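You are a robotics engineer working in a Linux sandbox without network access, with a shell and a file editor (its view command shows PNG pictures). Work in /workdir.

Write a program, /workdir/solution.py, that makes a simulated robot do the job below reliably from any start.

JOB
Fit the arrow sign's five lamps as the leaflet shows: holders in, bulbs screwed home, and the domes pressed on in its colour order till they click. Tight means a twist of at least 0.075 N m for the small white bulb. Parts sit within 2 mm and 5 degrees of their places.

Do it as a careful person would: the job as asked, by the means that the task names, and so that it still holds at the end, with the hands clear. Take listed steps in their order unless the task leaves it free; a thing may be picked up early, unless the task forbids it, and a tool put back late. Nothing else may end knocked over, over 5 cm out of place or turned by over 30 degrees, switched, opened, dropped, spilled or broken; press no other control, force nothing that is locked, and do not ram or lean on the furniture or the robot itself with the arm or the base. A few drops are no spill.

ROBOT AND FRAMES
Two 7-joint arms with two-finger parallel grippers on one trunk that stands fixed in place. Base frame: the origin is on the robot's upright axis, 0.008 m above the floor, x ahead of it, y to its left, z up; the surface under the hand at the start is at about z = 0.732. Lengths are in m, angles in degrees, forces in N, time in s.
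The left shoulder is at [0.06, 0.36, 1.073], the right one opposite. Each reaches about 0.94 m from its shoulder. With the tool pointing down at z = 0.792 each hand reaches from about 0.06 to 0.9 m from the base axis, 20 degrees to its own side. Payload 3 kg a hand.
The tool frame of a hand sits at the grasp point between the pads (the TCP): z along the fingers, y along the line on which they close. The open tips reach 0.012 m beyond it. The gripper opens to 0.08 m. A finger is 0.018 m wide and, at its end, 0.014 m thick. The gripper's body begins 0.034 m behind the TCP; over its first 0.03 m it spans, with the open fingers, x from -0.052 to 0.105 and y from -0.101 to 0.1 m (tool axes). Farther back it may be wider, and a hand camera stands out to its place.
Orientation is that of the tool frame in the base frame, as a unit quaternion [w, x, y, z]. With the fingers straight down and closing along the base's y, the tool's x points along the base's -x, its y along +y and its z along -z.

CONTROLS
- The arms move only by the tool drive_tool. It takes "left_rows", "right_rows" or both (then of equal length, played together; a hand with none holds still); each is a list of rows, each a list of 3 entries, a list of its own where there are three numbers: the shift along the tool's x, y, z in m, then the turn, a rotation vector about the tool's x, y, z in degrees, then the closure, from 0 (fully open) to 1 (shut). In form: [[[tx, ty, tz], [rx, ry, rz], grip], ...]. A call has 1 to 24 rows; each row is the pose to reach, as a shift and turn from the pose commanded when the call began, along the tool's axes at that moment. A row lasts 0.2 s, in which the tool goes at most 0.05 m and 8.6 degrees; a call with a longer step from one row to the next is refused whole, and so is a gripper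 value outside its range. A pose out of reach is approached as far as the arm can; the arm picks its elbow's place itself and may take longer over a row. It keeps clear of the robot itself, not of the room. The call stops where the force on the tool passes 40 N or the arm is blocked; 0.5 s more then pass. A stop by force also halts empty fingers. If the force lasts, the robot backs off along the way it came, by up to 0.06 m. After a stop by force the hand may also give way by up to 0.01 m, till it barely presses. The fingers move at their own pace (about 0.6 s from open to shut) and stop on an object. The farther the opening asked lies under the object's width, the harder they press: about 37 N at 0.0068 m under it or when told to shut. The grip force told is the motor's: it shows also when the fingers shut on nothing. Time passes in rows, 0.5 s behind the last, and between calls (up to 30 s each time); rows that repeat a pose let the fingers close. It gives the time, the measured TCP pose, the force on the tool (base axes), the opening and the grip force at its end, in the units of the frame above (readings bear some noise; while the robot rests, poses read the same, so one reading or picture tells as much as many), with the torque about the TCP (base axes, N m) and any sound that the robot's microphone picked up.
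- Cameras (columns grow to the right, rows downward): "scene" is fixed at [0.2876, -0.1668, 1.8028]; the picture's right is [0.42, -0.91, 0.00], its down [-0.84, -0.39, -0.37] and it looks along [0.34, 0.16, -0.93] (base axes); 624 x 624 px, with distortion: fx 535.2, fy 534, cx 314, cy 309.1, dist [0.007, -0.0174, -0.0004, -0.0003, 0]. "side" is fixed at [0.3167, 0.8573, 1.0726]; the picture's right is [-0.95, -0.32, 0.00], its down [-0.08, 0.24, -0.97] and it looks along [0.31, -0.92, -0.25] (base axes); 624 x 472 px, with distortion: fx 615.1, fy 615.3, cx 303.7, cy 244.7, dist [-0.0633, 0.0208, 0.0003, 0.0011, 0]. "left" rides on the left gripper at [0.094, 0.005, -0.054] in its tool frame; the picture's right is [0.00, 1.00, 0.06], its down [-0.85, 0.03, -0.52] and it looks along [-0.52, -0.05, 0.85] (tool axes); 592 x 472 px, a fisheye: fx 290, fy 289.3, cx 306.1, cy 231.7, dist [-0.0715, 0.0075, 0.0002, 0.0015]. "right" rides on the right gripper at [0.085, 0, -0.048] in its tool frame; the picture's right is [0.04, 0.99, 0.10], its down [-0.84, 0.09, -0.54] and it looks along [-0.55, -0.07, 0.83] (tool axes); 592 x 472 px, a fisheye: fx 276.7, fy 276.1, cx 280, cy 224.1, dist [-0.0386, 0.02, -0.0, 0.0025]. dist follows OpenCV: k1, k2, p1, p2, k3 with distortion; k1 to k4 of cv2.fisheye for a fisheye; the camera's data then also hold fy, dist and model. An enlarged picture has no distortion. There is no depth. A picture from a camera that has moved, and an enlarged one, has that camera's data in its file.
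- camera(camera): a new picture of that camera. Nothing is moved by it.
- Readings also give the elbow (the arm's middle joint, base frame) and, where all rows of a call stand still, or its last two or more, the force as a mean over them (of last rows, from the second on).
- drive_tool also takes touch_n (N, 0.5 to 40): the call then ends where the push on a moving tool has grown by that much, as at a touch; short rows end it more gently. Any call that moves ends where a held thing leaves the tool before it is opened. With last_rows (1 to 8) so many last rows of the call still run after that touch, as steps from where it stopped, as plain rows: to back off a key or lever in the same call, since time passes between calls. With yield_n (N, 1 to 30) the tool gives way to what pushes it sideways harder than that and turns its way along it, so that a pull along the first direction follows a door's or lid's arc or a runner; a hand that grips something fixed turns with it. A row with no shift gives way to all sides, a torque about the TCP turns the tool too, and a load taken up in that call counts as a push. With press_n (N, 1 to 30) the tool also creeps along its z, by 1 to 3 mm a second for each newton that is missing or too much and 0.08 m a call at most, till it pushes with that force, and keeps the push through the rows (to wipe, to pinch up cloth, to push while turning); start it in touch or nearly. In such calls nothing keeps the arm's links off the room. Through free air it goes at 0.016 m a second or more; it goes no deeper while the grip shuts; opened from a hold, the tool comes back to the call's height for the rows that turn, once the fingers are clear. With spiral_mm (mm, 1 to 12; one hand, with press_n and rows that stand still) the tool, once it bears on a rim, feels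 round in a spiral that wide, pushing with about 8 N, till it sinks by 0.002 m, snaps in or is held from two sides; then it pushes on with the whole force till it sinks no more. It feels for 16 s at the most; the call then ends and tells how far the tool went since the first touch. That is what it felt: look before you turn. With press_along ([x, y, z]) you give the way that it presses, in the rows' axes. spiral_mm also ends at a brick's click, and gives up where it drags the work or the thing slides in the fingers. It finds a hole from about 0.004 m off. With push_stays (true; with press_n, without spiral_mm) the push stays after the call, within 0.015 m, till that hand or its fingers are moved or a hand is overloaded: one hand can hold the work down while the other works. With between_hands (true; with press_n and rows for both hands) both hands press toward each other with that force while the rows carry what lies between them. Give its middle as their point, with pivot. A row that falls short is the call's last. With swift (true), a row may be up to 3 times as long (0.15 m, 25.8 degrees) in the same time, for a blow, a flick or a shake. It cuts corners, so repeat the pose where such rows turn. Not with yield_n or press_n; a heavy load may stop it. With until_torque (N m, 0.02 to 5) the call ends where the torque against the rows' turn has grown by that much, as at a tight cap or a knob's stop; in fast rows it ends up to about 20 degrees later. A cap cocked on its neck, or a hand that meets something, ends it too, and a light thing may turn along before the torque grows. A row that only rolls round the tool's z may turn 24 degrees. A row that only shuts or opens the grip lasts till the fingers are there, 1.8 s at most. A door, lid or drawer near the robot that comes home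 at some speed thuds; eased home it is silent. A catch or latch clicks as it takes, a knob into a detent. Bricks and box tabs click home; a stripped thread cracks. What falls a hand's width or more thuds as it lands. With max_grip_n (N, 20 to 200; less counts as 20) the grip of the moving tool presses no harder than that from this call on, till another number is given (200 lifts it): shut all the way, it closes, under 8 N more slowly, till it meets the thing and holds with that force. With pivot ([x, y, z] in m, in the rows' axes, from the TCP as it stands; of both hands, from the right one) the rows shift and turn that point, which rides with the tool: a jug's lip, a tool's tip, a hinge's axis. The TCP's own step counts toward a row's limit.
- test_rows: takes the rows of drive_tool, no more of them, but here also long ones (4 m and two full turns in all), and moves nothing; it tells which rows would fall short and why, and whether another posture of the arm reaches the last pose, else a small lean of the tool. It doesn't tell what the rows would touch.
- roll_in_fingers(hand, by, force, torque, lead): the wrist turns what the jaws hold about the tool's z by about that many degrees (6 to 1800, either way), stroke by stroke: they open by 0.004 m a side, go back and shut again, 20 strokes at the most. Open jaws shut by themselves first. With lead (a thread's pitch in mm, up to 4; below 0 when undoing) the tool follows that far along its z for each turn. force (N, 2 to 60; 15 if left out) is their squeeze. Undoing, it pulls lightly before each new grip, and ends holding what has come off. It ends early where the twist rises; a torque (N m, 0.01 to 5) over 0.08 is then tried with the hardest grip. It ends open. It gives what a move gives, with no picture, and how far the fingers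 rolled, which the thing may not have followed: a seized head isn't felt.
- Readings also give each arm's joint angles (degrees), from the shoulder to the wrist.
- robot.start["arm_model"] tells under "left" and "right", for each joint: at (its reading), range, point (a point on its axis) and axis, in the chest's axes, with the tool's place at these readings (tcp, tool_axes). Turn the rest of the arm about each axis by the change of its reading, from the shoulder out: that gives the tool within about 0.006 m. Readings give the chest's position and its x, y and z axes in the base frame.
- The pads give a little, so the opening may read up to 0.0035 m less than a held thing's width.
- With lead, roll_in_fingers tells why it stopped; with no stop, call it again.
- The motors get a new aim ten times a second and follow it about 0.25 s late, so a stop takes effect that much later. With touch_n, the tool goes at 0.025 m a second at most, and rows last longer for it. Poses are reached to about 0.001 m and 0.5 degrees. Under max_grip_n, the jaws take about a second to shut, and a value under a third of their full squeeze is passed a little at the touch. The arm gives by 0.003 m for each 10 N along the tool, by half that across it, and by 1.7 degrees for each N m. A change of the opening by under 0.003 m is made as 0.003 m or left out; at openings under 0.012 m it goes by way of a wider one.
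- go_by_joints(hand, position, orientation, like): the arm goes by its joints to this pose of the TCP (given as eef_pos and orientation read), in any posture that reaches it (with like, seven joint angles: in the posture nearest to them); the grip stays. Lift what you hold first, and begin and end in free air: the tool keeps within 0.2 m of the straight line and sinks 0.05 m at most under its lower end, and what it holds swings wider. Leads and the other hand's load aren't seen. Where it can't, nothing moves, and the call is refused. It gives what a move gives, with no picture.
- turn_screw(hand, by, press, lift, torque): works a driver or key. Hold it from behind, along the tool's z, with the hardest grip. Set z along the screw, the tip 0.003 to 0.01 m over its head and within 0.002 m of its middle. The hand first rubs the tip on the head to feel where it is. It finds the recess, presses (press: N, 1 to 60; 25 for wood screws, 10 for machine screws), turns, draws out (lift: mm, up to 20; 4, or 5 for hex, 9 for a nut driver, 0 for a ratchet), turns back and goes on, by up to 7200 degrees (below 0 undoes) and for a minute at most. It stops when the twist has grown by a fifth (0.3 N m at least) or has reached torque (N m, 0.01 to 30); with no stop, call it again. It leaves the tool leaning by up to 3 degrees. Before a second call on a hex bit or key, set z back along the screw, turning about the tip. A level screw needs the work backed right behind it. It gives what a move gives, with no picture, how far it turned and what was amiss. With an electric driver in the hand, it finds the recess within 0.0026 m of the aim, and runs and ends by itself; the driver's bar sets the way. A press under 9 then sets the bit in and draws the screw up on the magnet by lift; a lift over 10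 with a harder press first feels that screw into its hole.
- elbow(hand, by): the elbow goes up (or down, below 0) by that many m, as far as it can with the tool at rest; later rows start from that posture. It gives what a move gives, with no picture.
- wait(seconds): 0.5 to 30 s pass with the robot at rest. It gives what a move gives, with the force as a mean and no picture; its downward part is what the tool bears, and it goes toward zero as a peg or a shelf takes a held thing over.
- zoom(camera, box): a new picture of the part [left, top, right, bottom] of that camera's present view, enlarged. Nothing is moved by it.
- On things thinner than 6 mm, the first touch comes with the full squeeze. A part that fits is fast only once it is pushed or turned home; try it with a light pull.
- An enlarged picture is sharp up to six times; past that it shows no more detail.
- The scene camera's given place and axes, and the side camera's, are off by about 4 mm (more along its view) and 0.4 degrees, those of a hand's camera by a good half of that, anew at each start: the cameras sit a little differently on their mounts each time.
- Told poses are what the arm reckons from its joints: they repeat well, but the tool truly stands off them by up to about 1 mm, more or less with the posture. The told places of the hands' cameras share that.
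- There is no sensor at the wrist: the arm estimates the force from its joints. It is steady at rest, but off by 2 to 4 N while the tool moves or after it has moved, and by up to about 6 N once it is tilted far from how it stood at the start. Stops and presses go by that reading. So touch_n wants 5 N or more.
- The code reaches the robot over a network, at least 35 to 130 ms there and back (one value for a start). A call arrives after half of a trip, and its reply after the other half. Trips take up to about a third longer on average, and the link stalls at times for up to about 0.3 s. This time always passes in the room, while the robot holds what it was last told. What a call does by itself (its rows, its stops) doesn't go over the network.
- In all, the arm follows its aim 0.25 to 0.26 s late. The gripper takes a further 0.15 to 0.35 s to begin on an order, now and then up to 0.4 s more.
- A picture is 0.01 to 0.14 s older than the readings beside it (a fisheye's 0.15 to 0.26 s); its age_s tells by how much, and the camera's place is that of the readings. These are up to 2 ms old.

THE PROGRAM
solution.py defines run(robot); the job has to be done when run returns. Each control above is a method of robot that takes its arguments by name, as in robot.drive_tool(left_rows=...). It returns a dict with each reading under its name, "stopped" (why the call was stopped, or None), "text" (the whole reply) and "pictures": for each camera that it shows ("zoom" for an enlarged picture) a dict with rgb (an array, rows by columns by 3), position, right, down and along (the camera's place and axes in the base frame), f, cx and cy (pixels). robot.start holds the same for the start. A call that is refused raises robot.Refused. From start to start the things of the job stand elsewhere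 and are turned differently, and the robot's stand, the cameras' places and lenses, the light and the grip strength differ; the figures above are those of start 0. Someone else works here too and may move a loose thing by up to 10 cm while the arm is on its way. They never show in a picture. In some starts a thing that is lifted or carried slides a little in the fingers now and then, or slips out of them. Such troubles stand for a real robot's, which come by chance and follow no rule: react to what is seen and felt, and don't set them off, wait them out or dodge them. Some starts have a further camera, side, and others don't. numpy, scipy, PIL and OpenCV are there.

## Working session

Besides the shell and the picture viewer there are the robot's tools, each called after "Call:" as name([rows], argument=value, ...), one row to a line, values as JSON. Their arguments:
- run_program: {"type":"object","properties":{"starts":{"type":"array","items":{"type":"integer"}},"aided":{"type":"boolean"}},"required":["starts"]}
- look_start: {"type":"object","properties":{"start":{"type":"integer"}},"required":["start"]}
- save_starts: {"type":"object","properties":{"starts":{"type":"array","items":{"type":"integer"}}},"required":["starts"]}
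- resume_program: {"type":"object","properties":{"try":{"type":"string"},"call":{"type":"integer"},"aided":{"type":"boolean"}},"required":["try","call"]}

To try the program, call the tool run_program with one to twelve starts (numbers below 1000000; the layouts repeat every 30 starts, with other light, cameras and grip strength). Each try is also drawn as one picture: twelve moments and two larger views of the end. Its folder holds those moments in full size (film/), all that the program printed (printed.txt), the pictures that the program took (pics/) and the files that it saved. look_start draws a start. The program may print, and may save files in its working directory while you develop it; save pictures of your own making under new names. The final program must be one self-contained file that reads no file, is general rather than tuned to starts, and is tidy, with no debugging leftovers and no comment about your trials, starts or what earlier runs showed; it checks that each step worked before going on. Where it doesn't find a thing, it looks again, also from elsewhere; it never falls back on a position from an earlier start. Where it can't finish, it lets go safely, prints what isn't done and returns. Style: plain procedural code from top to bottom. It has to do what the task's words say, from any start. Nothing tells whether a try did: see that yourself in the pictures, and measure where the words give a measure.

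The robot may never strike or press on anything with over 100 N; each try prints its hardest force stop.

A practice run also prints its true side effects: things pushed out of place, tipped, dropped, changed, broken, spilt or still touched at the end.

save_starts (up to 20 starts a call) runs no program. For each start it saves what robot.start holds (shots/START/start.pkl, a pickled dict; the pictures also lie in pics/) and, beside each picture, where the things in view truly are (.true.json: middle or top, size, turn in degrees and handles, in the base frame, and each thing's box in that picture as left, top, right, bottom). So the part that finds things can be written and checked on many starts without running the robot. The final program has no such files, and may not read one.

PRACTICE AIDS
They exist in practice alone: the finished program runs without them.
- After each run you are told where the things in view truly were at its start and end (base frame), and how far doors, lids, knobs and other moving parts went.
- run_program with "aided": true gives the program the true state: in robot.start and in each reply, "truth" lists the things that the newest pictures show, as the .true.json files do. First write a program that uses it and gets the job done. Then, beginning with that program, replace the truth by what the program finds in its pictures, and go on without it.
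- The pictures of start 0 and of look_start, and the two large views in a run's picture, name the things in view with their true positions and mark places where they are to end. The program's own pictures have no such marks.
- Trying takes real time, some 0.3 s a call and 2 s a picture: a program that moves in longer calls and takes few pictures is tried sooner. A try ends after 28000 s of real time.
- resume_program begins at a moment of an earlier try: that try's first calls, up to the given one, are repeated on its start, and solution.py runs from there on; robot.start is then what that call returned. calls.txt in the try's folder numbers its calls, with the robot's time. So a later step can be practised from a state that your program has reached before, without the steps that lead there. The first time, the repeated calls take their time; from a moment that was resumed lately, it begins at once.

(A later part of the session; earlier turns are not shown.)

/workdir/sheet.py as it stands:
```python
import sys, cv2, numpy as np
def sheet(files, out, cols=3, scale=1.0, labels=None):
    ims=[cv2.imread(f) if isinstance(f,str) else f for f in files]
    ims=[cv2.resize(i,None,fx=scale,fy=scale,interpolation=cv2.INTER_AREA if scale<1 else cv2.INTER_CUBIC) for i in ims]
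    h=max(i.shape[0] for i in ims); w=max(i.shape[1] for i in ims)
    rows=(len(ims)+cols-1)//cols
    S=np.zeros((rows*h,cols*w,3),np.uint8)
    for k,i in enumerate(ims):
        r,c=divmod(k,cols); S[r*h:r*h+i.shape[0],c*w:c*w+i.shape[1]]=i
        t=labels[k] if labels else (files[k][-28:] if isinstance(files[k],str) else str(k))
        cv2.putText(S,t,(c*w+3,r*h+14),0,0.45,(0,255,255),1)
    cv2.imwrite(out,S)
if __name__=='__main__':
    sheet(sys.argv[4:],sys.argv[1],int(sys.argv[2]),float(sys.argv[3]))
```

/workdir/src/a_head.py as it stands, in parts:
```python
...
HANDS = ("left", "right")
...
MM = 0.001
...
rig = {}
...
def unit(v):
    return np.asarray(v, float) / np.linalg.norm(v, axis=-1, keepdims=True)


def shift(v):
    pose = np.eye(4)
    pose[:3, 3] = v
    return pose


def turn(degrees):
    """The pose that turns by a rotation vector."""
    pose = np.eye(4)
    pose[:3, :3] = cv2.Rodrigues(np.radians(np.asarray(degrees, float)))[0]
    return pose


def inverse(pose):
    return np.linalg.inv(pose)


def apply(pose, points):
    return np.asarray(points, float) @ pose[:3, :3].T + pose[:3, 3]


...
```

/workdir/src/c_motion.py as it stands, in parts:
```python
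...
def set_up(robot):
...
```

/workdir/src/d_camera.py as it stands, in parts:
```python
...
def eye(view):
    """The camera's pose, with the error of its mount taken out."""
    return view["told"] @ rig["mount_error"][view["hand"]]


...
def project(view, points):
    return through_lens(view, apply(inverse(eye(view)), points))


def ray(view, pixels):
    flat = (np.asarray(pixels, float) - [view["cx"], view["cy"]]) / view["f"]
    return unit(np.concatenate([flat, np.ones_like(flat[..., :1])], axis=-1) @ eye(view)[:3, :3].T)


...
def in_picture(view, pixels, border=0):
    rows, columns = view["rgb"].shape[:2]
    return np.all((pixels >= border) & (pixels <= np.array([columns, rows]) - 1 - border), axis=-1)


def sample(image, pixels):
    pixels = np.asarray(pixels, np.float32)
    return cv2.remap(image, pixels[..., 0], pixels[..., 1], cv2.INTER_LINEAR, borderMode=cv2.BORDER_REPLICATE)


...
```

Call:
run_program(starts=[30,1,2,5,11,13,14,19,25,28], aided=true)

```text
start 30: the program ran to its end; ended at 51 s after 52 calls; force stops 0; side effects: none; picture: runs/010_start30/film.png
truly, at the start (base frame, m): black lamp holder middle [0.614, 0.282, 0.757], turned 161.0 degrees; black lamp holder middle [0.513, 0.173, 0.757], turned 106.0 degrees; black lamp holder middle [0.654, 0.263, 0.757], turned 21.0 degrees; black lamp holder middle [0.785, 0.231, 0.757], turned 162.0 degrees; black lamp holder middle [0.754, 0.051, 0.757], turned -13.0 degrees; small white bulb middle [0.72, 0.291, 0.752], turned 54.0 degrees; yellow lamp dome middle [0.729, -0.19, 0.769], turned 23.0 degrees; small white bulb middle [0.65, 0.379, 0.743], turned 101.0 degrees; red lamp dome middle [0.765, -0.014, 0.769], turned 168.0 degrees; small white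 bulb middle [0.802, 0.024, 0.752], turned -83.0 degrees; blue lamp dome middle [0.5, -0.349, 0.769], turned -36.0 degrees; small white bulb middle [0.713, -0.104, 0.752], turned -96.0 degrees; yellow lamp dome middle [0.632, -0.436, 0.769], turned -11.0 degrees; small white bulb middle [0.768, -0.105, 0.752], turned -2.0 degrees; green lamp dome middle [0.715, -0.435, 0.769], turned -36.0 degrees; arrow sign body middle [0.58, -0.07, 0.756], turned -93.0 degrees
truly, at the end (base frame, m): black lamp holder middle [0.614, 0.282, 0.757], turned 161.0 degrees; black lamp holder middle [0.513, 0.173, 0.757], turned 106.0 degrees; black lamp holder middle [0.654, 0.263, 0.757], turned 21.0 degrees; black lamp holder middle [0.785, 0.231, 0.757], turned 162.0 degrees; black lamp holder middle [0.754, 0.051, 0.757], turned -13.0 degrees; small white bulb middle [0.72, 0.291, 0.752], turned 54.0 degrees; yellow lamp dome middle [0.729, -0.19, 0.769], turned 23.0 degrees; small white bulb middle [0.65, 0.379, 0.743], turned 101.0 degrees; red lamp dome middle [0.765, -0.014, 0.769], turned 168.0 degrees; small white bulb middle [0.802, 0.024, 0.752], turned -83.0 degrees; blue lamp dome middle [0.5, -0.349, 0.769], turned -36.0 degrees; small white bulb middle [0.713, -0.104, 0.752], turned -96.0 degrees; yellow lamp dome middle [0.632, -0.436, 0.769], turned -11.0 degrees; small white bulb middle [0.768, -0.105, 0.752], turned -2.0 degrees; green lamp dome middle [0.715, -0.435, 0.769], turned -36.0 degrees; green t-shirt middle [0.549, -0.62, 0.764], its own corners (two of the hem, then the upper outer ends) [[0.47, -0.62, 0.734], [0.543, -0.615, 0.734], [0.593, -0.721, 0.734], [0.499, -0.54, 0.734]], the middle of its top edge [0.632, -0.647, 0.737], 21% lying open
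52.42236804962158

start 1: the program ran to its end; ended at 52 s after 52 calls; force stops 0; side effects: none; picture: runs/010_start1/film.png
truly, at the start (base frame, m): black lamp holder middle [0.592, 0.272, 0.755], turned -93.0 degrees; black lamp holder middle [0.511, 0.054, 0.741], turned -159.0 degrees; black lamp holder middle [0.846, 0.191, 0.755], turned -77.0 degrees; black lamp holder middle [0.814, 0.286, 0.755], turned -39.0 degrees; black lamp holder middle [0.791, -0.255, 0.755], turned -110.0 degrees; small white bulb middle [0.783, 0.316, 0.741], turned 78.0 degrees; yellow lamp dome middle [0.818, -0.081, 0.768], turned 142.0 degrees; small white bulb middle [0.837, 0.232, 0.75], turned -27.0 degrees; red lamp dome middle [0.685, -0.516, 0.759], turned -45.0 degrees; small white bulb middle [0.828, 0.037, 0.75], turned -74.0 degrees; blue lamp dome middle [0.73, -0.29, 0.768], turned -118.0 degrees; small white bulb middle [0.777, -0.13, 0.75], turned 123.0 degrees; yellow lamp dome middle [0.561, -0.463, 0.764], turned -113.0 degrees; small white bulb middle [0.787, -0.182, 0.75], turned 89.0 degrees; green lamp dome middle [0.717, -0.365, 0.768], turned -82.0 degrees; arrow sign body middle [0.641, -0.072, 0.754], turned -96.0 degrees
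truly, at the end (base frame, m): black lamp holder middle [0.592, 0.272, 0.755], turned -93.0 degrees; black lamp holder middle [0.511, 0.054, 0.741], turned -159.0 degrees; black lamp holder middle [0.846, 0.191, 0.755], turned -77.0 degrees; black lamp holder middle [0.814, 0.286, 0.755], turned -39.0 degrees; black lamp holder middle [0.791, -0.255, 0.755], turned -110.0 degrees; small white bulb middle [0.783, 0.316, 0.741], turned 78.0 degrees; yellow lamp dome middle [0.818, -0.081, 0.768], turned 142.0 degrees; small white bulb middle [0.837, 0.232, 0.75], turned -27.0 degrees; red lamp dome middle [0.685, -0.516, 0.759], turned -45.0 degrees; small white bulb middle [0.828, 0.037, 0.75], turned -74.0 degrees; blue lamp dome middle [0.73, -0.29, 0.768], turned -118.0 degrees; small white bulb middle [0.777, -0.13, 0.75], turned 123.0 degrees; yellow lamp dome middle [0.561, -0.463, 0.764], turned -113.0 degrees; small white bulb middle [0.787, -0.182, 0.75], turned 89.0 degrees; green lamp dome middle [0.717, -0.365, 0.768], turned -82.0 degrees; green t-shirt middle [0.586, -0.62, 0.763], its own corners (two of the hem, then the upper outer ends) [[0.507, -0.617, 0.732], [0.58, -0.616, 0.732], [0.626, -0.723, 0.732], [0.539, -0.538, 0.732]], the middle of its top edge [0.667, -0.651, 0.736], 21% lying open
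48.464210748672485

start 2: the program ran to its end; ended at 49 s after 52 calls; force stops 0; side effects: none; picture: runs/010_start2/film.png
truly, at the start (base frame, m): black lamp holder middle [0.525, 0.318, 0.767], turned -53.0 degrees; black lamp holder middle [0.464, -0.047, 0.758], turned -166.0 degrees; black lamp holder middle [0.675, 0.348, 0.758], turned 47.0 degrees; black lamp holder middle [0.826, 0.18, 0.767], turned -140.0 degrees; black lamp holder middle [0.698, -0.243, 0.767], turned -45.0 degrees; small white bulb middle [0.831, 0.316, 0.758], turned 49.0 degrees; yellow lamp dome middle [0.727, -0.092, 0.78], turned 117.0 degrees; small white bulb middle [0.728, 0.37, 0.754], turned 139.0 degrees; red lamp dome middle [0.434, -0.333, 0.771], turned 162.0 degrees; small white bulb middle [0.779, -0.024, 0.762], turned 164.0 degrees; green lamp dome middle [0.628, -0.457, 0.775], turned 100.0 degrees; small white bulb middle [0.777, 0.07, 0.762], turned -59.0 degrees; yellow lamp dome middle [0.555, -0.4, 0.78], turned 7.0 degrees; small white bulb middle [0.781, -0.126, 0.762], turned -136.0 degrees; blue lamp dome middle [0.769, -0.238, 0.78], turned 19.0 degrees; arrow sign body middle [0.594, -0.05, 0.766], turned -96.0 degrees
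truly, at the end (base frame, m): black lamp holder middle [0.525, 0.318, 0.767], turned -53.0 degrees; black lamp holder middle [0.464, -0.047, 0.758], turned -166.0 degrees; black lamp holder middle [0.675, 0.348, 0.758], turned 47.0 degrees; black lamp holder middle [0.826, 0.18, 0.767], turned -140.0 degrees; black lamp holder middle [0.698, -0.243, 0.767], turned -45.0 degrees; small white bulb middle [0.831, 0.316, 0.758], turned 49.0 degrees; yellow lamp dome middle [0.727, -0.092, 0.78], turned 117.0 degrees; small white bulb middle [0.728, 0.37, 0.754], turned 139.0 degrees; red lamp dome middle [0.434, -0.333, 0.771], turned 162.0 degrees; small white bulb middle [0.779, -0.024, 0.762], turned 164.0 degrees; green lamp dome middle [0.628, -0.457, 0.775], turned 100.0 degrees; small white bulb middle [0.777, 0.07, 0.762], turned -59.0 degrees; yellow lamp dome middle [0.555, -0.4, 0.78], turned 7.0 degrees; small white bulb middle [0.781, -0.126, 0.762], turned -136.0 degrees; blue lamp dome middle [0.769, -0.238, 0.78], turned 19.0 degrees; green t-shirt middle [0.538, -0.598, 0.775], its own corners (two of the hem, then the upper outer ends) [[0.459, -0.594, 0.745], [0.531, -0.593, 0.745], [0.577, -0.7, 0.744], [0.491, -0.516, 0.744]], the middle of its top edge [0.619, -0.628, 0.748], 21% lying open
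47.80310535430908

start 5: the program ran to its end; ended at 53 s after 52 calls; force stops 0; side effects: none; picture: runs/010_start5/film.png
truly, at the start (base frame, m): black lamp holder middle [0.614, 0.261, 0.773], turned -35.0 degrees; black lamp holder middle [0.479, 0.208, 0.764], turned -118.0 degrees; black lamp holder middle [0.706, 0.197, 0.773], turned -139.0 degrees; black lamp holder middle [0.728, 0.366, 0.76], turned -10.0 degrees; black lamp holder middle [0.829, -0.173, 0.773], turned -45.0 degrees; small white bulb middle [0.695, 0.342, 0.76], turned 78.0 degrees; yellow lamp dome middle [0.782, -0.34, 0.785], turned 2.0 degrees; small white bulb middle [0.831, 0.232, 0.767], turned 63.0 degrees; red lamp dome middle [0.622, -0.432, 0.781], turned -169.0 degrees; small white bulb middle [0.784, 0.123, 0.768], turned -87.0 degrees; blue lamp dome middle [0.831, -0.224, 0.785], turned 37.0 degrees; small white bulb middle [0.829, 0.048, 0.768], turned -145.0 degrees; yellow lamp dome middle [0.806, -0.111, 0.785], turned -148.0 degrees; small white bulb middle [0.758, -0.049, 0.768], turned -88.0 degrees; green lamp dome middle [0.532, -0.395, 0.781], turned -145.0 degrees; arrow sign body middle [0.629, -0.047, 0.772], turned -85.0 degrees
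truly, at the end (base frame, m): black lamp holder middle [0.614, 0.261, 0.773], turned -35.0 degrees; black lamp holder middle [0.479, 0.208, 0.764], turned -118.0 degrees; black lamp holder middle [0.706, 0.197, 0.773], turned -139.0 degrees; black lamp holder middle [0.728, 0.366, 0.76], turned -10.0 degrees; black lamp holder middle [0.829, -0.173, 0.773], turned -45.0 degrees; small white bulb middle [0.695, 0.342, 0.76], turned 78.0 degrees; yellow lamp dome middle [0.782, -0.34, 0.785], turned 2.0 degrees; small white bulb middle [0.831, 0.232, 0.767], turned 63.0 degrees; red lamp dome middle [0.622, -0.432, 0.781], turned -169.0 degrees; small white bulb middle [0.784, 0.123, 0.768], turned -87.0 degrees; blue lamp dome middle [0.831, -0.224, 0.785], turned 37.0 degrees; small white bulb middle [0.829, 0.048, 0.768], turned -145.0 degrees; yellow lamp dome middle [0.806, -0.111, 0.785], turned -148.0 degrees; small white bulb middle [0.758, -0.049, 0.768], turned -88.0 degrees; green lamp dome middle [0.532, -0.395, 0.781], turned -145.0 degrees; green t-shirt middle [0.673, -0.596, 0.782], its own corners (two of the hem, then the upper outer ends) [[0.594, -0.607, 0.751], [0.665, -0.593, 0.751], [0.73, -0.69, 0.751], [0.611, -0.524, 0.751]], the middle of its top edge [0.758, -0.611, 0.755], 21% lying open
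57.68069934844971

start 11: the program ran to its end; ended at 51 s after 52 calls; force stops 0; side effects: none; picture: runs/010_start11/film.png
truly, at the start (base frame, m): black lamp holder middle [0.497, 0.286, 0.754], turned -169.0 degrees; black lamp holder middle [0.583, 0.415, 0.763], turned -24.0 degrees; black lamp holder middle [0.683, 0.544, 0.754], turned -90.0 degrees; black lamp holder middle [0.698, 0.382, 0.763], turned 129.0 degrees; black lamp holder middle [0.824, 0.061, 0.763], turned -161.0 degrees; small white bulb middle [0.778, 0.529, 0.749], turned 0.0 degrees; yellow lamp dome middle [0.732, -0.011, 0.775], turned 21.0 degrees; small white bulb middle [0.805, 0.452, 0.758], turned 40.0 degrees; red lamp dome middle [0.768, 0.076, 0.775], turned -168.0 degrees; small white bulb middle [0.822, 0.298, 0.758], turned 39.0 degrees; blue lamp dome middle [0.744, -0.121, 0.775], turned -176.0 degrees; small white bulb middle [0.827, 0.181, 0.758], turned 33.0 degrees; yellow lamp dome middle [0.662, -0.262, 0.767], turned 0.0 degrees; small white bulb middle [0.824, 0.358, 0.758], turned -148.0 degrees; green lamp dome middle [0.766, -0.248, 0.767], turned -51.0 degrees; green t-shirt middle [0.628, -0.409, 0.772], its own corners (two of the hem, then the upper outer ends) [[0.55, -0.415, 0.741], [0.621, -0.405, 0.741], [0.679, -0.507, 0.741], [0.572, -0.333, 0.741]], the middle of its top edge [0.713, -0.43, 0.745], 21% lying open
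truly, at the end (base frame, m): black lamp holder middle [0.497, 0.286, 0.754], turned -169.0 degrees; black lamp holder middle [0.583, 0.415, 0.763], turned -24.0 degrees; black lamp holder middle [0.683, 0.544, 0.754], turned -90.0 degrees; black lamp holder middle [0.698, 0.382, 0.763], turned 129.0 degrees; black lamp holder middle [0.824, 0.061, 0.763], turned -161.0 degrees; small white bulb middle [0.778, 0.529, 0.749], turned 0.0 degrees; yellow lamp dome middle [0.732, -0.011, 0.775], turned 21.0 degrees; small white bulb middle [0.805, 0.452, 0.758], turned 40.0 degrees; red lamp dome middle [0.768, 0.076, 0.775], turned -168.0 degrees; small white bulb middle [0.822, 0.298, 0.758], turned 39.0 degrees; blue lamp dome middle [0.744, -0.121, 0.775], turned -176.0 degrees; small white bulb middle [0.827, 0.181, 0.758], turned 33.0 degrees; yellow lamp dome middle [0.662, -0.262, 0.767], turned 0.0 degrees; small white bulb middle [0.824, 0.358, 0.758], turned -148.0 degrees; green lamp dome middle [0.766, -0.248, 0.767], turned -51.0 degrees; green t-shirt middle [0.628, -0.409, 0.772], its own corners (two of the hem, then the upper outer ends) [[0.55, -0.415, 0.741], [0.621, -0.405, 0.741], [0.679, -0.507, 0.741], [0.572, -0.333, 0.741]], the middle of its top edge [0.713, -0.43, 0.745], 21% lying open
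52.7483606338501

start 13: the program ran to its end; ended at 51 s after 52 calls; force stops 0; side effects: none; picture: runs/010_start13/film.png
truly, at the start (base frame, m): black lamp holder middle [0.452, 0.136, 0.752], turned -158.0 degrees; black lamp holder middle [0.521, 0.079, 0.76], turned -37.0 degrees; black lamp holder middle [0.695, 0.455, 0.752], turned -153.0 degrees; black lamp holder middle [0.858, 0.26, 0.76], turned -176.0 degrees; black lamp holder middle [0.744, -0.004, 0.76], turned -92.0 degrees; small white bulb middle [0.902, 0.495, 0.747], turned -131.0 degrees; yellow lamp dome middle [0.77, -0.149, 0.772], turned -126.0 degrees; small white bulb middle [0.734, 0.386, 0.755], turned 148.0 degrees; red lamp dome middle [0.462, -0.183, 0.764], turned 44.0 degrees; small white bulb middle [0.79, -0.065, 0.755], turned 34.0 degrees; green lamp dome middle [0.571, -0.34, 0.764], turned 98.0 degrees; small white bulb middle [0.81, 0.262, 0.755], turned -23.0 degrees; yellow lamp dome middle [0.774, 0.075, 0.772], turned 20.0 degrees; small white bulb middle [0.788, 0.128, 0.755], turned 103.0 degrees; blue lamp dome middle [0.561, -0.23, 0.772], turned -62.0 degrees; arrow sign body middle [0.618, 0.061, 0.759], turned -95.0 degrees
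truly, at the end (base frame, m): black lamp holder middle [0.452, 0.136, 0.752], turned -158.0 degrees; black lamp holder middle [0.521, 0.079, 0.76], turned -37.0 degrees; black lamp holder middle [0.695, 0.455, 0.752], turned -153.0 degrees; black lamp holder middle [0.858, 0.26, 0.76], turned -176.0 degrees; black lamp holder middle [0.744, -0.004, 0.76], turned -92.0 degrees; small white bulb middle [0.902, 0.495, 0.747], turned -131.0 degrees; yellow lamp dome middle [0.77, -0.149, 0.772], turned -126.0 degrees; small white bulb middle [0.734, 0.386, 0.755], turned 148.0 degrees; red lamp dome middle [0.462, -0.183, 0.764], turned 44.0 degrees; small white bulb middle [0.79, -0.065, 0.755], turned 34.0 degrees; green lamp dome middle [0.571, -0.34, 0.764], turned 98.0 degrees; small white bulb middle [0.81, 0.262, 0.755], turned -23.0 degrees; yellow lamp dome middle [0.774, 0.075, 0.772], turned 20.0 degrees; small white bulb middle [0.788, 0.128, 0.755], turned 103.0 degrees; blue lamp dome middle [0.561, -0.23, 0.772], turned -62.0 degrees; green t-shirt middle [0.563, -0.487, 0.769], its own corners (two of the hem, then the upper outer ends) [[0.484, -0.484, 0.738], [0.557, -0.482, 0.738], [0.603, -0.589, 0.738], [0.516, -0.405, 0.738]], the middle of its top edge [0.645, -0.517, 0.742], 21% lying open
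54.75501561164856

start 14: the program ran to its end; ended at 49 s after 52 calls; force stops 0; side effects: none; picture: runs/010_start14/film.png
truly, at the start (base frame, m): black lamp holder middle [0.475, -0.053, 0.753], turned 25.0 degrees; black lamp holder middle [0.502, 0.205, 0.753], turned 31.0 degrees; black lamp holder middle [0.773, 0.17, 0.749], turned -147.0 degrees; black lamp holder middle [0.829, 0.047, 0.761], turned -168.0 degrees; black lamp holder middle [0.779, -0.388, 0.761], turned -118.0 degrees; small white bulb middle [0.827, 0.148, 0.751], turned 125.0 degrees; yellow lamp dome middle [0.462, -0.483, 0.774], turned 3.0 degrees; small white bulb middle [0.713, 0.041, 0.757], turned 173.0 degrees; red lamp dome middle [0.534, -0.599, 0.765], turned -83.0 degrees; small white bulb middle [0.76, -0.121, 0.757], turned -42.0 degrees; blue lamp dome middle [0.684, -0.39, 0.774], turned 113.0 degrees; small white bulb middle [0.825, -0.032, 0.757], turned 25.0 degrees; yellow lamp dome middle [0.657, -0.596, 0.77], turned 143.0 degrees; small white bulb middle [0.7, -0.081, 0.757], turned -34.0 degrees; green lamp dome middle [0.747, -0.292, 0.774], turned 32.0 degrees; arrow sign body middle [0.59, -0.202, 0.76], turned -96.0 degrees
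truly, at the end (base frame, m): black lamp holder middle [0.475, -0.053, 0.753], turned 25.0 degrees; black lamp holder middle [0.502, 0.205, 0.753], turned 31.0 degrees; black lamp holder middle [0.773, 0.17, 0.749], turned -147.0 degrees; black lamp holder middle [0.829, 0.047, 0.761], turned -168.0 degrees; black lamp holder middle [0.779, -0.388, 0.761], turned -118.0 degrees; small white bulb middle [0.827, 0.148, 0.751], turned 125.0 degrees; yellow lamp dome middle [0.462, -0.483, 0.774], turned 3.0 degrees; small white bulb middle [0.713, 0.041, 0.757], turned 173.0 degrees; red lamp dome middle [0.534, -0.599, 0.765], turned -83.0 degrees; small white bulb middle [0.76, -0.121, 0.757], turned -42.0 degrees; blue lamp dome middle [0.684, -0.39, 0.774], turned 113.0 degrees; small white bulb middle [0.825, -0.032, 0.757], turned 25.0 degrees; yellow lamp dome middle [0.657, -0.596, 0.77], turned 143.0 degrees; small white bulb middle [0.7, -0.081, 0.757], turned -34.0 degrees; green lamp dome middle [0.747, -0.292, 0.774], turned 32.0 degrees; green t-shirt middle [0.531, -0.749, 0.77], its own corners (two of the hem, then the upper outer ends) [[0.452, -0.746, 0.74], [0.524, -0.744, 0.74], [0.57, -0.852, 0.74], [0.484, -0.667, 0.74]], the middle of its top edge [0.612, -0.78, 0.743], 21% lying open
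52.40275168418884

start 19: the program ran to its end; ended at 47 s after 52 calls; force stops 0; side effects: none; picture: runs/010_start19/film.png
truly, at the start (base frame, m): black lamp holder middle [0.353, 0.244, 0.755], turned -47.0 degrees; black lamp holder middle [0.458, 0.224, 0.755], turned 63.0 degrees; black lamp holder middle [0.627, 0.423, 0.764], turned 15.0 degrees; black lamp holder middle [0.655, 0.324, 0.764], turned 49.0 degrees; black lamp holder middle [0.762, 0.244, 0.764], turned -61.0 degrees; small white bulb middle [0.722, 0.436, 0.759], turned 95.0 degrees; yellow lamp dome middle [0.757, -0.247, 0.776], turned -174.0 degrees; small white bulb middle [0.79, 0.357, 0.759], turned -66.0 degrees; red lamp dome middle [0.376, -0.232, 0.768], turned 56.0 degrees; small white bulb middle [0.807, 0.09, 0.759], turned 165.0 degrees; blue lamp dome middle [0.744, -0.074, 0.776], turned -36.0 degrees; small white bulb middle [0.771, 0.137, 0.759], turned 78.0 degrees; yellow lamp dome middle [0.671, -0.313, 0.776], turned 26.0 degrees; small white bulb middle [0.732, 0.027, 0.759], turned -103.0 degrees; green lamp dome middle [0.725, -0.148, 0.776], turned 117.0 degrees; arrow sign body middle [0.597, 0.055, 0.763], turned -87.0 degrees
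truly, at the end (base frame, m): black lamp holder middle [0.353, 0.244, 0.755], turned -47.0 degrees; black lamp holder middle [0.458, 0.224, 0.755], turned 63.0 degrees; black lamp holder middle [0.627, 0.423, 0.764], turned 15.0 degrees; black lamp holder middle [0.655, 0.324, 0.764], turned 49.0 degrees; black lamp holder middle [0.762, 0.244, 0.764], turned -61.0 degrees; small white bulb middle [0.722, 0.436, 0.759], turned 95.0 degrees; yellow lamp dome middle [0.757, -0.247, 0.776], turned -174.0 degrees; small white bulb middle [0.79, 0.357, 0.759], turned -66.0 degrees; red lamp dome middle [0.376, -0.232, 0.768], turned 56.0 degrees; small white bulb middle [0.807, 0.09, 0.759], turned 165.0 degrees; blue lamp dome middle [0.744, -0.074, 0.776], turned -36.0 degrees; small white bulb middle [0.771, 0.137, 0.759], turned 78.0 degrees; yellow lamp dome middle [0.671, -0.313, 0.776], turned 26.0 degrees; small white bulb middle [0.732, 0.027, 0.759], turned -103.0 degrees; green lamp dome middle [0.725, -0.148, 0.776], turned 117.0 degrees; green t-shirt middle [0.63, -0.495, 0.772], its own corners (two of the hem, then the upper outer ends) [[0.551, -0.504, 0.741], [0.622, -0.491, 0.741], [0.685, -0.59, 0.741], [0.57, -0.421, 0.741]], the middle of its top edge [0.715, -0.512, 0.745], 21% lying open
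53.815752029418945

start 25: the program ran to its end; ended at 53 s after 52 calls; force stops 0; side effects: none; picture: runs/010_start25/film.png
truly, at the start (base frame, m): black lamp holder middle [0.539, 0.178, 0.759], turned -65.0 degrees; black lamp holder middle [0.584, 0.171, 0.759], turned -30.0 degrees; black lamp holder middle [0.687, 0.148, 0.759], turned 100.0 degrees; black lamp holder middle [0.825, 0.166, 0.759], turned -118.0 degrees; black lamp holder middle [0.77, -0.03, 0.759], turned 154.0 degrees; small white bulb middle [0.783, 0.08, 0.755], turned 10.0 degrees; yellow lamp dome middle [0.726, -0.207, 0.772], turned -53.0 degrees; small white bulb middle [0.807, 0.212, 0.754], turned 81.0 degrees; red lamp dome middle [0.575, -0.535, 0.763], turned 6.0 degrees; small white bulb middle [0.808, -0.198, 0.755], turned 14.0 degrees; blue lamp dome middle [0.528, -0.434, 0.772], turned 135.0 degrees; small white bulb middle [0.777, -0.259, 0.755], turned -168.0 degrees; yellow lamp dome middle [0.7, -0.336, 0.772], turned 12.0 degrees; small white bulb middle [0.801, 0.032, 0.755], turned 122.0 degrees; green lamp dome middle [0.714, -0.471, 0.772], turned 163.0 degrees; arrow sign body middle [0.595, -0.133, 0.759], turned -95.0 degrees
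truly, at the end (base frame, m): black lamp holder middle [0.539, 0.178, 0.759], turned -65.0 degrees; black lamp holder middle [0.584, 0.171, 0.759], turned -30.0 degrees; black lamp holder middle [0.687, 0.148, 0.759], turned 100.0 degrees; black lamp holder middle [0.825, 0.166, 0.759], turned -118.0 degrees; black lamp holder middle [0.77, -0.03, 0.759], turned 154.0 degrees; small white bulb middle [0.783, 0.08, 0.755], turned 10.0 degrees; yellow lamp dome middle [0.726, -0.207, 0.772], turned -53.0 degrees; small white bulb middle [0.807, 0.212, 0.754], turned 81.0 degrees; red lamp dome middle [0.575, -0.535, 0.763], turned 6.0 degrees; small white bulb middle [0.808, -0.198, 0.755], turned 14.0 degrees; blue lamp dome middle [0.528, -0.434, 0.772], turned 135.0 degrees; small white bulb middle [0.777, -0.259, 0.755], turned -168.0 degrees; yellow lamp dome middle [0.7, -0.336, 0.772], turned 12.0 degrees; small white bulb middle [0.801, 0.032, 0.755], turned 122.0 degrees; green lamp dome middle [0.714, -0.471, 0.772], turned 163.0 degrees; green t-shirt middle [0.54, -0.681, 0.768], its own corners (two of the hem, then the upper outer ends) [[0.461, -0.679, 0.738], [0.534, -0.677, 0.738], [0.58, -0.784, 0.737], [0.493, -0.6, 0.737]], the middle of its top edge [0.622, -0.711, 0.741], 21% lying open
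53.196441888809204

start 28: the program ran to its end; ended at 53 s after 52 calls; force stops 0; side effects: none; picture: runs/010_start28/film.png
truly, at the start (base frame, m): black lamp holder middle [0.479, 0.108, 0.764], turned -163.0 degrees; black lamp holder middle [0.592, 0.297, 0.756], turned 109.0 degrees; black lamp holder middle [0.745, 0.266, 0.764], turned -81.0 degrees; black lamp holder middle [0.706, 0.287, 0.764], turned -13.0 degrees; black lamp holder middle [0.813, -0.05, 0.764], turned -142.0 degrees; small white bulb middle [0.766, 0.192, 0.76], turned -41.0 degrees; yellow lamp dome middle [0.742, -0.164, 0.777], turned 173.0 degrees; small white bulb middle [0.818, 0.167, 0.76], turned 7.0 degrees; red lamp dome middle [0.639, -0.476, 0.777], turned -11.0 degrees; small white bulb middle [0.697, 0.122, 0.77], turned -40.0 degrees; blue lamp dome middle [0.574, -0.442, 0.777], turned 148.0 degrees; small white bulb middle [0.758, 0.069, 0.76], turned 13.0 degrees; yellow lamp dome middle [0.744, -0.223, 0.777], turned 90.0 degrees; small white bulb middle [0.767, 0.016, 0.76], turned 10.0 degrees; green lamp dome middle [0.797, -0.463, 0.777], turned 138.0 degrees; arrow sign body middle [0.612, -0.108, 0.763], turned -83.0 degrees
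truly, at the end (base frame, m): black lamp holder middle [0.479, 0.108, 0.764], turned -163.0 degrees; black lamp holder middle [0.592, 0.297, 0.756], turned 109.0 degrees; black lamp holder middle [0.745, 0.266, 0.764], turned -81.0 degrees; black lamp holder middle [0.706, 0.287, 0.764], turned -13.0 degrees; black lamp holder middle [0.813, -0.05, 0.764], turned -142.0 degrees; small white bulb middle [0.766, 0.192, 0.76], turned -41.0 degrees; yellow lamp dome middle [0.742, -0.164, 0.777], turned 173.0 degrees; small white bulb middle [0.818, 0.167, 0.76], turned 7.0 degrees; red lamp dome middle [0.639, -0.476, 0.777], turned -11.0 degrees; small white bulb middle [0.697, 0.122, 0.77], turned -40.0 degrees; blue lamp dome middle [0.574, -0.442, 0.777], turned 148.0 degrees; small white bulb middle [0.758, 0.069, 0.76], turned 13.0 degrees; yellow lamp dome middle [0.744, -0.223, 0.777], turned 90.0 degrees; small white bulb middle [0.767, 0.016, 0.76], turned 10.0 degrees; green lamp dome middle [0.797, -0.463, 0.777], turned 138.0 degrees; green t-shirt middle [0.676, -0.655, 0.772], its own corners (two of the hem, then the upper outer ends) [[0.598, -0.669, 0.742], [0.669, -0.652, 0.742], [0.737, -0.747, 0.741], [0.613, -0.585, 0.741]], the middle of its top edge [0.762, -0.667, 0.745], 21% lying open
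55.492969036102295
```

```bash
cd /workdir; ls runs; du -sh runs
```

```text
003_start1
004_start0
005_start0
006_start0
007_start0
008_start0
009_start0
010_start1
010_start11
010_start13
010_start14
010_start19
010_start2
010_start25
010_start28
010_start30
010_start5
387M	runs
```

```bash
cd /workdir
python3 - <<'E'
import pickle,cv2,glob
from sheet import sheet
ims=[];lab=[]
for s,ks in ((1,(0,1,3,7,9,10)),(5,(13,14,19,23,22,24)),(25,(0,14,5,7,9,10))):
    for k in ks:
        p=pickle.load(open(f'runs/010_start{s}/p{k:03d}.pkl','rb')); im=cv2.imdecode(p['rgb'],1)[...,::-1].copy()
        ims.append(cv2.resize(im,None,fx=310/im.shape[1],fy=310/im.shape[1],interpolation=cv2.INTER_AREA)); lab.append(f'{s}:{k} f{p["f"]:.0f}')
sheet(ims,'tmp/a.png',6,1,lab)
for s in range(30):
    st=pickle.load(open(f'shots/{s}/start.pkl','rb'))
    print(s,[(p['rgb'].shape[:2],p['model'][0],round(p['f']),(p['position']-st[h+'_eef_pos']).round(3).tolist(),p['along'].round(2).tolist()) for h,p in st['pictures'].items() if h=='left'][0]) if s%3==0 else 0
E
```

```text
0 ((472, 592), 'f', 290, [-0.094, 0.005, 0.054], [0.52, -0.05, -0.85])
3 ((472, 592), 'f', 265, [-0.089, -0.006, 0.055], [0.49, -0.01, -0.87])
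6 ((472, 592), 'f', 278, [-0.086, 0.003, 0.053], [0.55, 0.04, -0.84])
9 ((472, 592), 'f', 298, [-0.085, -0.002, 0.053], [0.5, 0.04, -0.87])
12 ((472, 592), 'f', 298, [-0.083, -0.005, 0.051], [0.5, 0.05, -0.87])
15 ((472, 592), 'f', 279, [-0.091, 0.005, 0.053], [0.57, 0.06, -0.82])
18 ((472, 592), 'f', 285, [-0.084, 0.005, 0.05], [0.52, 0.05, -0.85])
21 ((472, 592), 'f', 267, [-0.086, 0.002, 0.049], [0.59, 0.0, -0.81])
24 ((472, 592), 'f', 285, [-0.089, -0.002, 0.052], [0.6, 0.03, -0.8])
27 ((472, 592), 'f', 293, [-0.09, 0.005, 0.051], [0.54, 0.05, -0.84])
```

View /workdir/tmp/a.png

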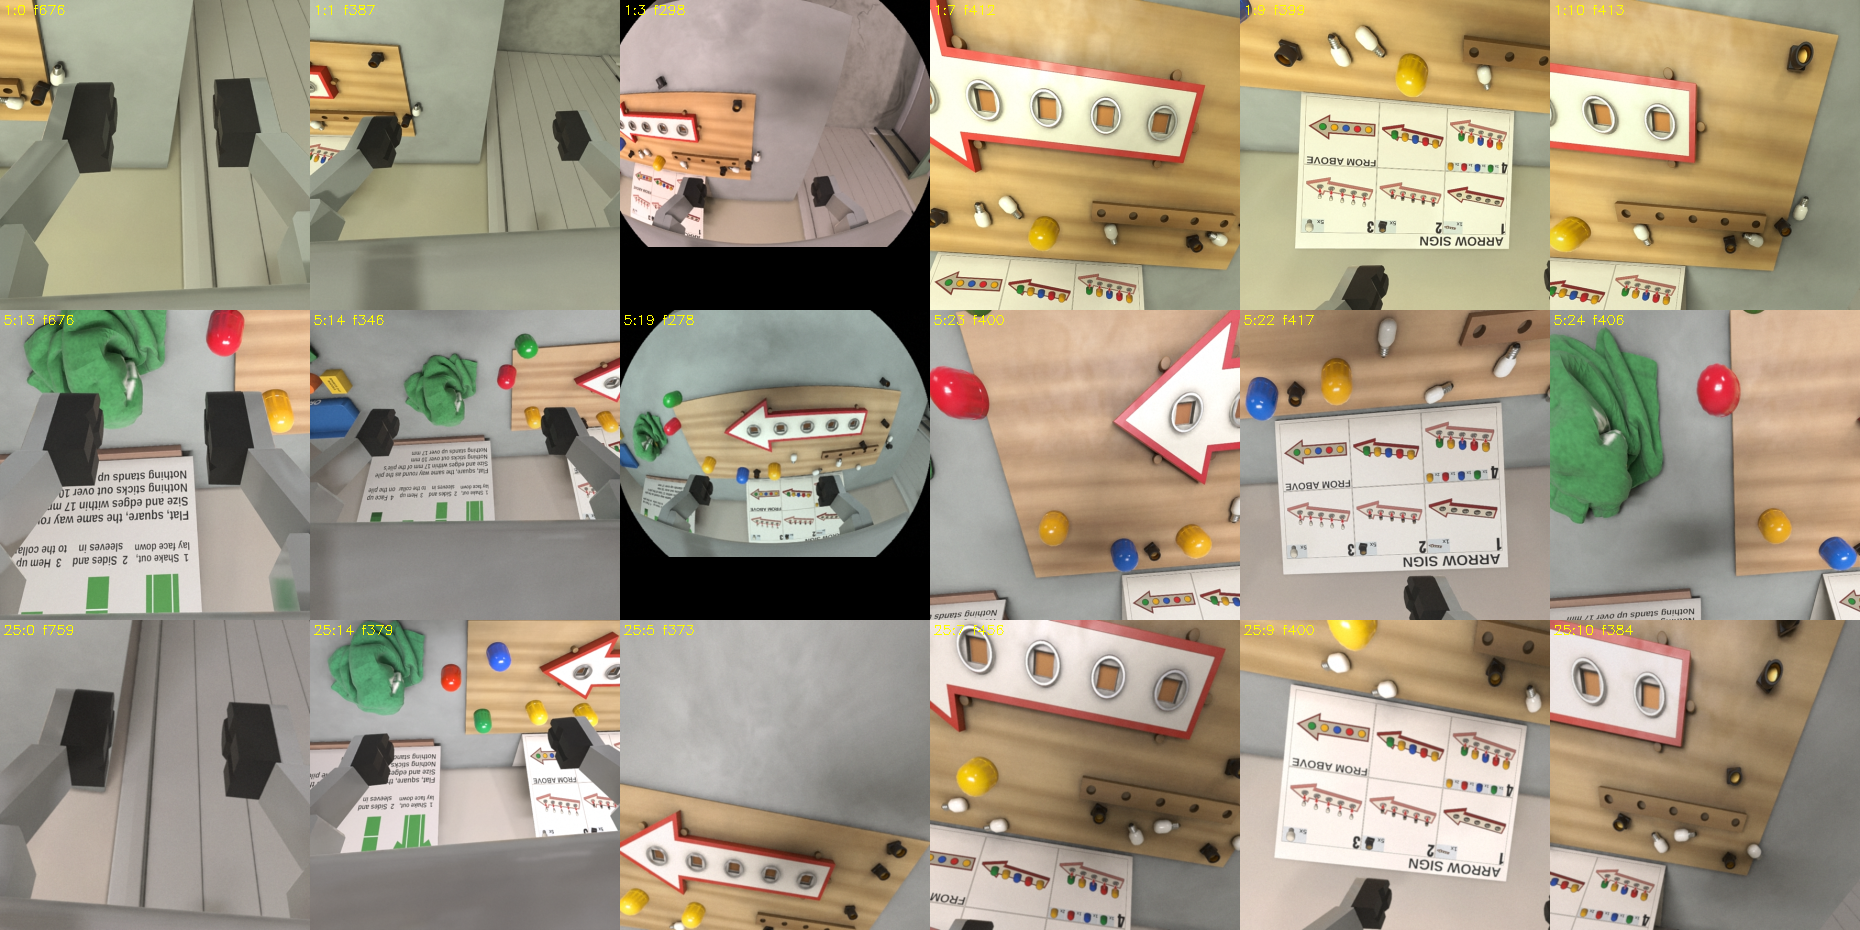

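```bash
cd /workdir; cat > src/b_shapes.py <<'E'
# ---------------------------------------------------------------- shapes
# A shape is a list of convex solids, each given by its corners.

FULL_OPENING = 80 * MM
WRIST_BEHIND = 207 * MM
WRIST_ASIDE = 88 * MM
ARM_LENGTH = 716 * MM
YAW_RANGE = 150


def lathe(*profile):
    """Corners of a round solid from (radius, height) pairs in mm."""
    angles = np.linspace(0, 2 * np.pi, 32, endpoint=False)
    return MM * np.array([[r * np.cos(a), r * np.sin(a), z] for r, z in profile for a in angles])


def stack(*layers):
    """Corners of a solid from rectangles (x from, x to, y from, y to, z) in mm."""
    return MM * np.array([[x, y, z] for x0, x1, y0, y1, z in layers for x in (x0, x1) for y in (y0, y1)], float)


E
cat > src/e_fit.py <<'E'
# ---------------------------------------------------------------- fitting shapes to pictures

def hull_of(pixels):
    """Indices of the outermost pixels, in the order that has the inside on the left."""
    return cv2.convexHull(pixels.astype(np.float32), returnPoints=False)[:, 0]


def covered(view, solids, pixels, margin):
    """Which pixels lie within a margin (in pixels) of the solids."""
    hit = np.zeros(len(pixels), bool)
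    for solid in solids:
        corners = project(view, solid)
        corners = corners[hull_of(corners)]
        if len(corners) > 2:
            sides = unit(np.roll(corners, -1, axis=0) - corners)
            outward = np.c_[sides[:, 1], -sides[:, 0]]
            hit |= (pixels @ outward.T - np.sum(corners * outward, axis=1)).max(axis=1) < margin
    return hit


def along_loop(view, loop, count):
    """Points spread evenly over a closed line as the view shows it, and their directions."""
    ends = np.roll(loop, -1, axis=0)
    marks = np.r_[0, np.cumsum(np.linalg.norm(unit(ends - eye(view)[:3, 3]) - unit(loop - eye(view)[:3, 3]), axis=1))]
    places = np.interp((np.arange(count) + 0.5) / count * marks[-1], marks, np.arange(len(marks)))
    side = places.astype(int)
    return loop[side] + (places - side)[:, None] * (ends - loop)[side], unit((ends - loop)[side])


def outline(view, solids, loops, screens, count):
    """The visible points of the solids' outline and of level loops, with their outward normals."""
    points, directions = [], []
    for k, loop in enumerate([s[hull_of(project(view, s))] for s in solids] + list(loops)):
        on_loop, along = along_loop(view, loop, count)
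        free = ~covered(view, solids[:k] + solids[k + 1:] if k < len(solids) else [], project(view, on_loop), 0.5)
        points.append(on_loop[free])
        directions.append(along[free])
    points, directions = np.concatenate(points), np.concatenate(directions)
    pixels = project(view, points)
    along = project(view, points + 0.1 * MM * directions) - pixels + 1e-9
    margin = 1.2 * MM * view["f"] / np.linalg.norm(points.mean(axis=0) - eye(view)[:3, 3])
    seen = in_picture(view, pixels, 4) & ~covered(view, screens, pixels, margin)
    return points[seen], pixels[seen], unit(np.c_[along[:, 1], -along[:, 0]])[seen]


def tones(view):
    """The picture on a scale on which an edge is as strong in the shade as in the light."""
    if "tones" not in view:
        view["tones"] = np.log(cv2.GaussianBlur(view["rgb"].astype(np.float32), (0, 0), 0.7) + 60)
    return view["tones"]


def find_edges(view, points, pixels, normals, span, inside=None):
    """For each point of an outline the nearby edge, as a plane through the camera.

    With a map that is high inside the thing, its falling flank counts; else any step in colour.
    Returns the planes' normals, how far the points are from them, and how clear the edges are.
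    """
    sight = points - eye(view)[:3, 3]
    pixel_size = np.linalg.norm(ray(view, pixels + normals) - unit(sight), axis=1) * np.linalg.norm(sight, axis=1)
    reach = max(span / np.median(pixel_size), 2.0)
    pace = max(reach / 12, 0.5)
    offsets = np.arange(-16, 17) * pace
    sideways = np.c_[-normals[:, 1], normals[:, 0]]
    lines = pixels[:, None] + offsets[None, :, None] * normals[:, None]
    image, across = tones(view) if inside is None else inside, max(pace, 1.2) * normals[:, None]
    steps = np.mean([sample(image, lines + k * sideways[:, None] - across)
                     - sample(image, lines + k * sideways[:, None] + across) for k in (-1.5, 0, 1.5)], axis=0)
    steps = np.linalg.norm(steps, axis=2) if inside is None else np.maximum(steps, 0)
    before, at, after = steps[:, :-2], steps[:, 1:-1], steps[:, 2:]
    worth = ((at >= before) & (at > after)) * at ** 2 / (at ** 2 + 0.15 ** 2) * at ** 0.3
    best = np.argmax(worth * np.exp(-(offsets[1:-1] / reach) ** 2), axis=1)
    before, at, after, worth = (a[np.arange(len(best)), best] for a in (before, at, after, worth))
    offset = offsets[best + 1] + pace * np.clip(0.5 * (after - before) / (2 * at - before - after + 1e-6), -0.5, 0.5)
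    found = pixels + offset[:, None] * normals
    planes = unit(np.cross(ray(view, found + sideways), ray(view, found)))
    clear = (worth > 0) * at ** 4 / (at ** 4 + 0.05 ** 4)
    return planes, -np.sum(planes * sight, axis=1), clear


def solve(slopes, gaps, weights, span, so_far, spread):
    """One step of robust least squares, with each unknown held to its spread round nought."""
    step = np.zeros(len(spread))
    for _ in range(4):
        robust = weights / (1 + ((gaps - slopes @ step) / (0.4 * span)) ** 2) ** 2
        step = np.linalg.solve((slopes.T * robust) @ slopes + np.diag(spread ** -2.0),
                               (slopes.T * robust) @ gaps - so_far / spread ** 2)
    return step


E
cat > dev/lib.py <<'E'
import sys,glob,pickle,json,os
sys.path.insert(0,'/workdir')
from sheet import sheet
exec(''.join(open(f).read() for f in sorted(glob.glob('/workdir/src/*.py'))))
class FakeRobot: pass
def load_views(d):
    V=[]
    for f in sorted(glob.glob(d+'/p*.pkl')):
        v=pickle.load(open(f,'rb'))
        if v['rgb'].ndim<3: v['rgb']=cv2.imdecode(v['rgb'],1)
        V.append(v)
    return V
def load(d):
    r=FakeRobot(); r.start=pickle.load(open(d+'/start.pk','rb')); set_up(r)
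    return r.start,load_views(d)
def draw(view,pts,col=(0,255,255),im=None,k=1):
    if im is None: im=cv2.resize(view['rgb'][...,::-1],None,fx=k,fy=k,interpolation=cv2.INTER_CUBIC)
    for p in project(view,pts):
        if abs(p).max()<5000: cv2.circle(im,tuple(np.round(((p+.5)*k-.5)*8).astype(int)),6,col,-1,cv2.LINE_AA,3)
    return im
E
cat > dev/dim1.py <<'E'
exec(open('dev/lib.py').read())
np.set_printoptions(precision=2,suppress=True,linewidth=200)
# pads: free params: half width, z tip, z back, y offset, chamfer
def pads(w,q):
    hw,zt,zb,yo,c=q
    p=stack((-hw,hw,yo,9.4,zb),(-hw,hw,yo,9.4,zt-c),(-hw+c,hw-c,yo,9.4,zt))+[0,w/2,0]
    return [p,p*[1,-1,1]]
def fingers(w):
    f=[stack((-9,9,9.4,14,-4),(-9,9,9.4,14,12))+[0,w/2,0],stack((-9,9,8,14,-4),(-10,10,16,25,-20))+[0,w/2,0]]
    return f+[s*[1,-1,1] for s in f]
q=np.array([8.7,12,-6,0,3.])
ims=[]
for it in range(4):
  A=np.zeros((5,5));b=np.zeros(5);E=[]
  for d in sorted(glob.glob('runs/010_*')):
    st,V=load(d)
    for h in HANDS:
        vs=[v for v in V if v['hand']==h][:2]
        x=np.zeros(6)
        for span in (5,4,3,2,1,.6,.4,.3):
            S=[];G=[];W=[];Q=[]
            for v in vs:
                P=[apply(v['tool'],s) for s in pads(v['opening'],q)]
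                pts,px,n=outline(v,P,[],[apply(v['tool'],s) for s in fingers(v['opening'])],150)
                pl,g,c=find_edges(v,pts,px,n,span*MM,-tones(v).max(axis=2))
                e=eye(v); m=pl@e[:3,:3]; l=apply(inverse(e),pts)
                S.append(-np.c_[m,np.radians(np.cross(l,m))]);G.append(g);W.append(c/(0.3*MM)**2)
                if span==.3:
                    J=[]
                    for k in range(5):
                        P2=[apply(v['tool'],s) for s in pads(v['opening'],q+np.eye(5)[k]*.05)]
                        hs=[project(v,s).astype(np.float32) for s in P2]; hs=[cv2.convexHull(s) for s in hs]
                        dd=np.array([max(cv2.pointPolygonTest(s,tuple(map(float,p)),True) for s in hs) for p in px])
                        ps=np.linalg.norm(ray(v,px+n)-ray(v,px),axis=1)*np.linalg.norm(l,axis=1)
                        J.append(dd*ps/.05)
                    Q.append(np.array(J).T)
            S,G,W=map(np.concatenate,(S,G,W)); sp=np.r_[[2*MM]*3,[.25]*3]
            x+=solve(S,G,W,span*MM,x,sp); rig['mount_error'][h]=shift(x[:3])@turn(x[3:])
        Q=np.concatenate(Q); F=np.c_[S,Q]; w=W/(1+(G/(.15*MM))**2)**2
        H=(F.T*w)@F; H[:6,:6]+=np.diag(sp**-2.); r=(F.T*w)@G; r[:6]-=x/sp**2
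        K=H[6:,:6]@np.linalg.inv(H[:6,:6]); A+=H[6:,6:]-K@H[:6,6:]; b+=r[6:]-K@r[:6]
        E.append(np.r_[x[:3]*1000,x[3:],np.median(abs(G))*1000,np.mean(abs(G)<.15*MM)])
        if it==3 and len(ims)<2:
            v=vs[0]; ims.append(draw(v,outline(v,[apply(v['tool'],s) for s in pads(v['opening'],q)],[],[apply(v['tool'],s) for s in fingers(v['opening'])],80)[0],k=1.5)[120:620])
  q+=np.linalg.solve(A+np.eye(5),b); print(q,np.sqrt(np.diag(np.linalg.inv(A))))
print(np.array(E)); print(np.mean(E,0),np.std(E,0))
sheet(ims,'tmp/a.png',2)
E
python3 dev/dim1.py
```

```text
[ 8.67 12.13 -5.78  0.01  2.94] [0.05 0.32 0.32 0.01 0.08]
[ 8.66 12.23 -5.52  0.02  2.91] [0.05 0.29 0.29 0.01 0.08]
[ 8.65 12.19 -5.36  0.02  2.89] [0.05 0.24 0.23 0.01 0.08]
[ 8.65 12.25 -5.19  0.02  2.88] [0.05 0.22 0.22 0.01 0.08]
[[-0.18 -1.83 -2.4  -0.04  0.1  -0.27  0.06  0.77]
 [ 0.1  -1.17 -2.83 -0.06  0.08  0.1   0.08  0.8 ]
 [-2.63 -0.12 -3.18 -0.08  0.03 -0.17  0.07  0.76]
 [-2.4   0.07 -5.01 -0.12  0.09  0.06  0.06  0.81]
 [ 1.37  0.22  0.75 -0.04  0.15  0.07  0.06  0.78]
 [-1.26 -0.35  1.08 -0.03  0.01 -0.26  0.06  0.77]
 [-0.18 -1.65  2.6   0.03  0.05  0.23  0.07  0.69]
 [ 1.41 -2.32 -2.76 -0.04  0.03  0.12  0.07  0.75]
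 [ 0.68  2.02  3.75 -0.03  0.09 -0.11  0.05  0.84]
 [-2.62 -1.66  4.26  0.04 -0.01  0.05  0.07  0.75]
 [ 1.59 -3.29 -3.22  0.01  0.17  0.07  0.09  0.68]
 [-0.29  0.05 -2.69 -0.05 -0.05 -0.17  0.06  0.85]
 [-2.49  2.16  2.66 -0.09 -0.15 -0.07  0.08  0.69]
 [-1.91  0.97  4.39 -0.01 -0.1   0.03  0.09  0.73]
 [ 2.04 -1.65  2.4   0.03  0.06 -0.15  0.07  0.7 ]
 [ 0.17 -0.63 -0.26 -0.04  0.11  0.19  0.07  0.82]
 [-1.56  0.35 -3.   -0.07  0.12 -0.04  0.05  0.85]
 [ 2.98 -0.54  2.01  0.    0.1  -0.11  0.07  0.79]
 [-1.57  2.18  0.5  -0.06  0.06 -0.17  0.07  0.78]
 [ 2.24 -0.4  -0.47 -0.07  0.08  0.13  0.06  0.78]]
[-0.23 -0.38 -0.07 -0.04  0.05 -0.02  0.07  0.77] [1.73 1.45 2.83 0.04 0.08 0.14 0.01 0.05]
```

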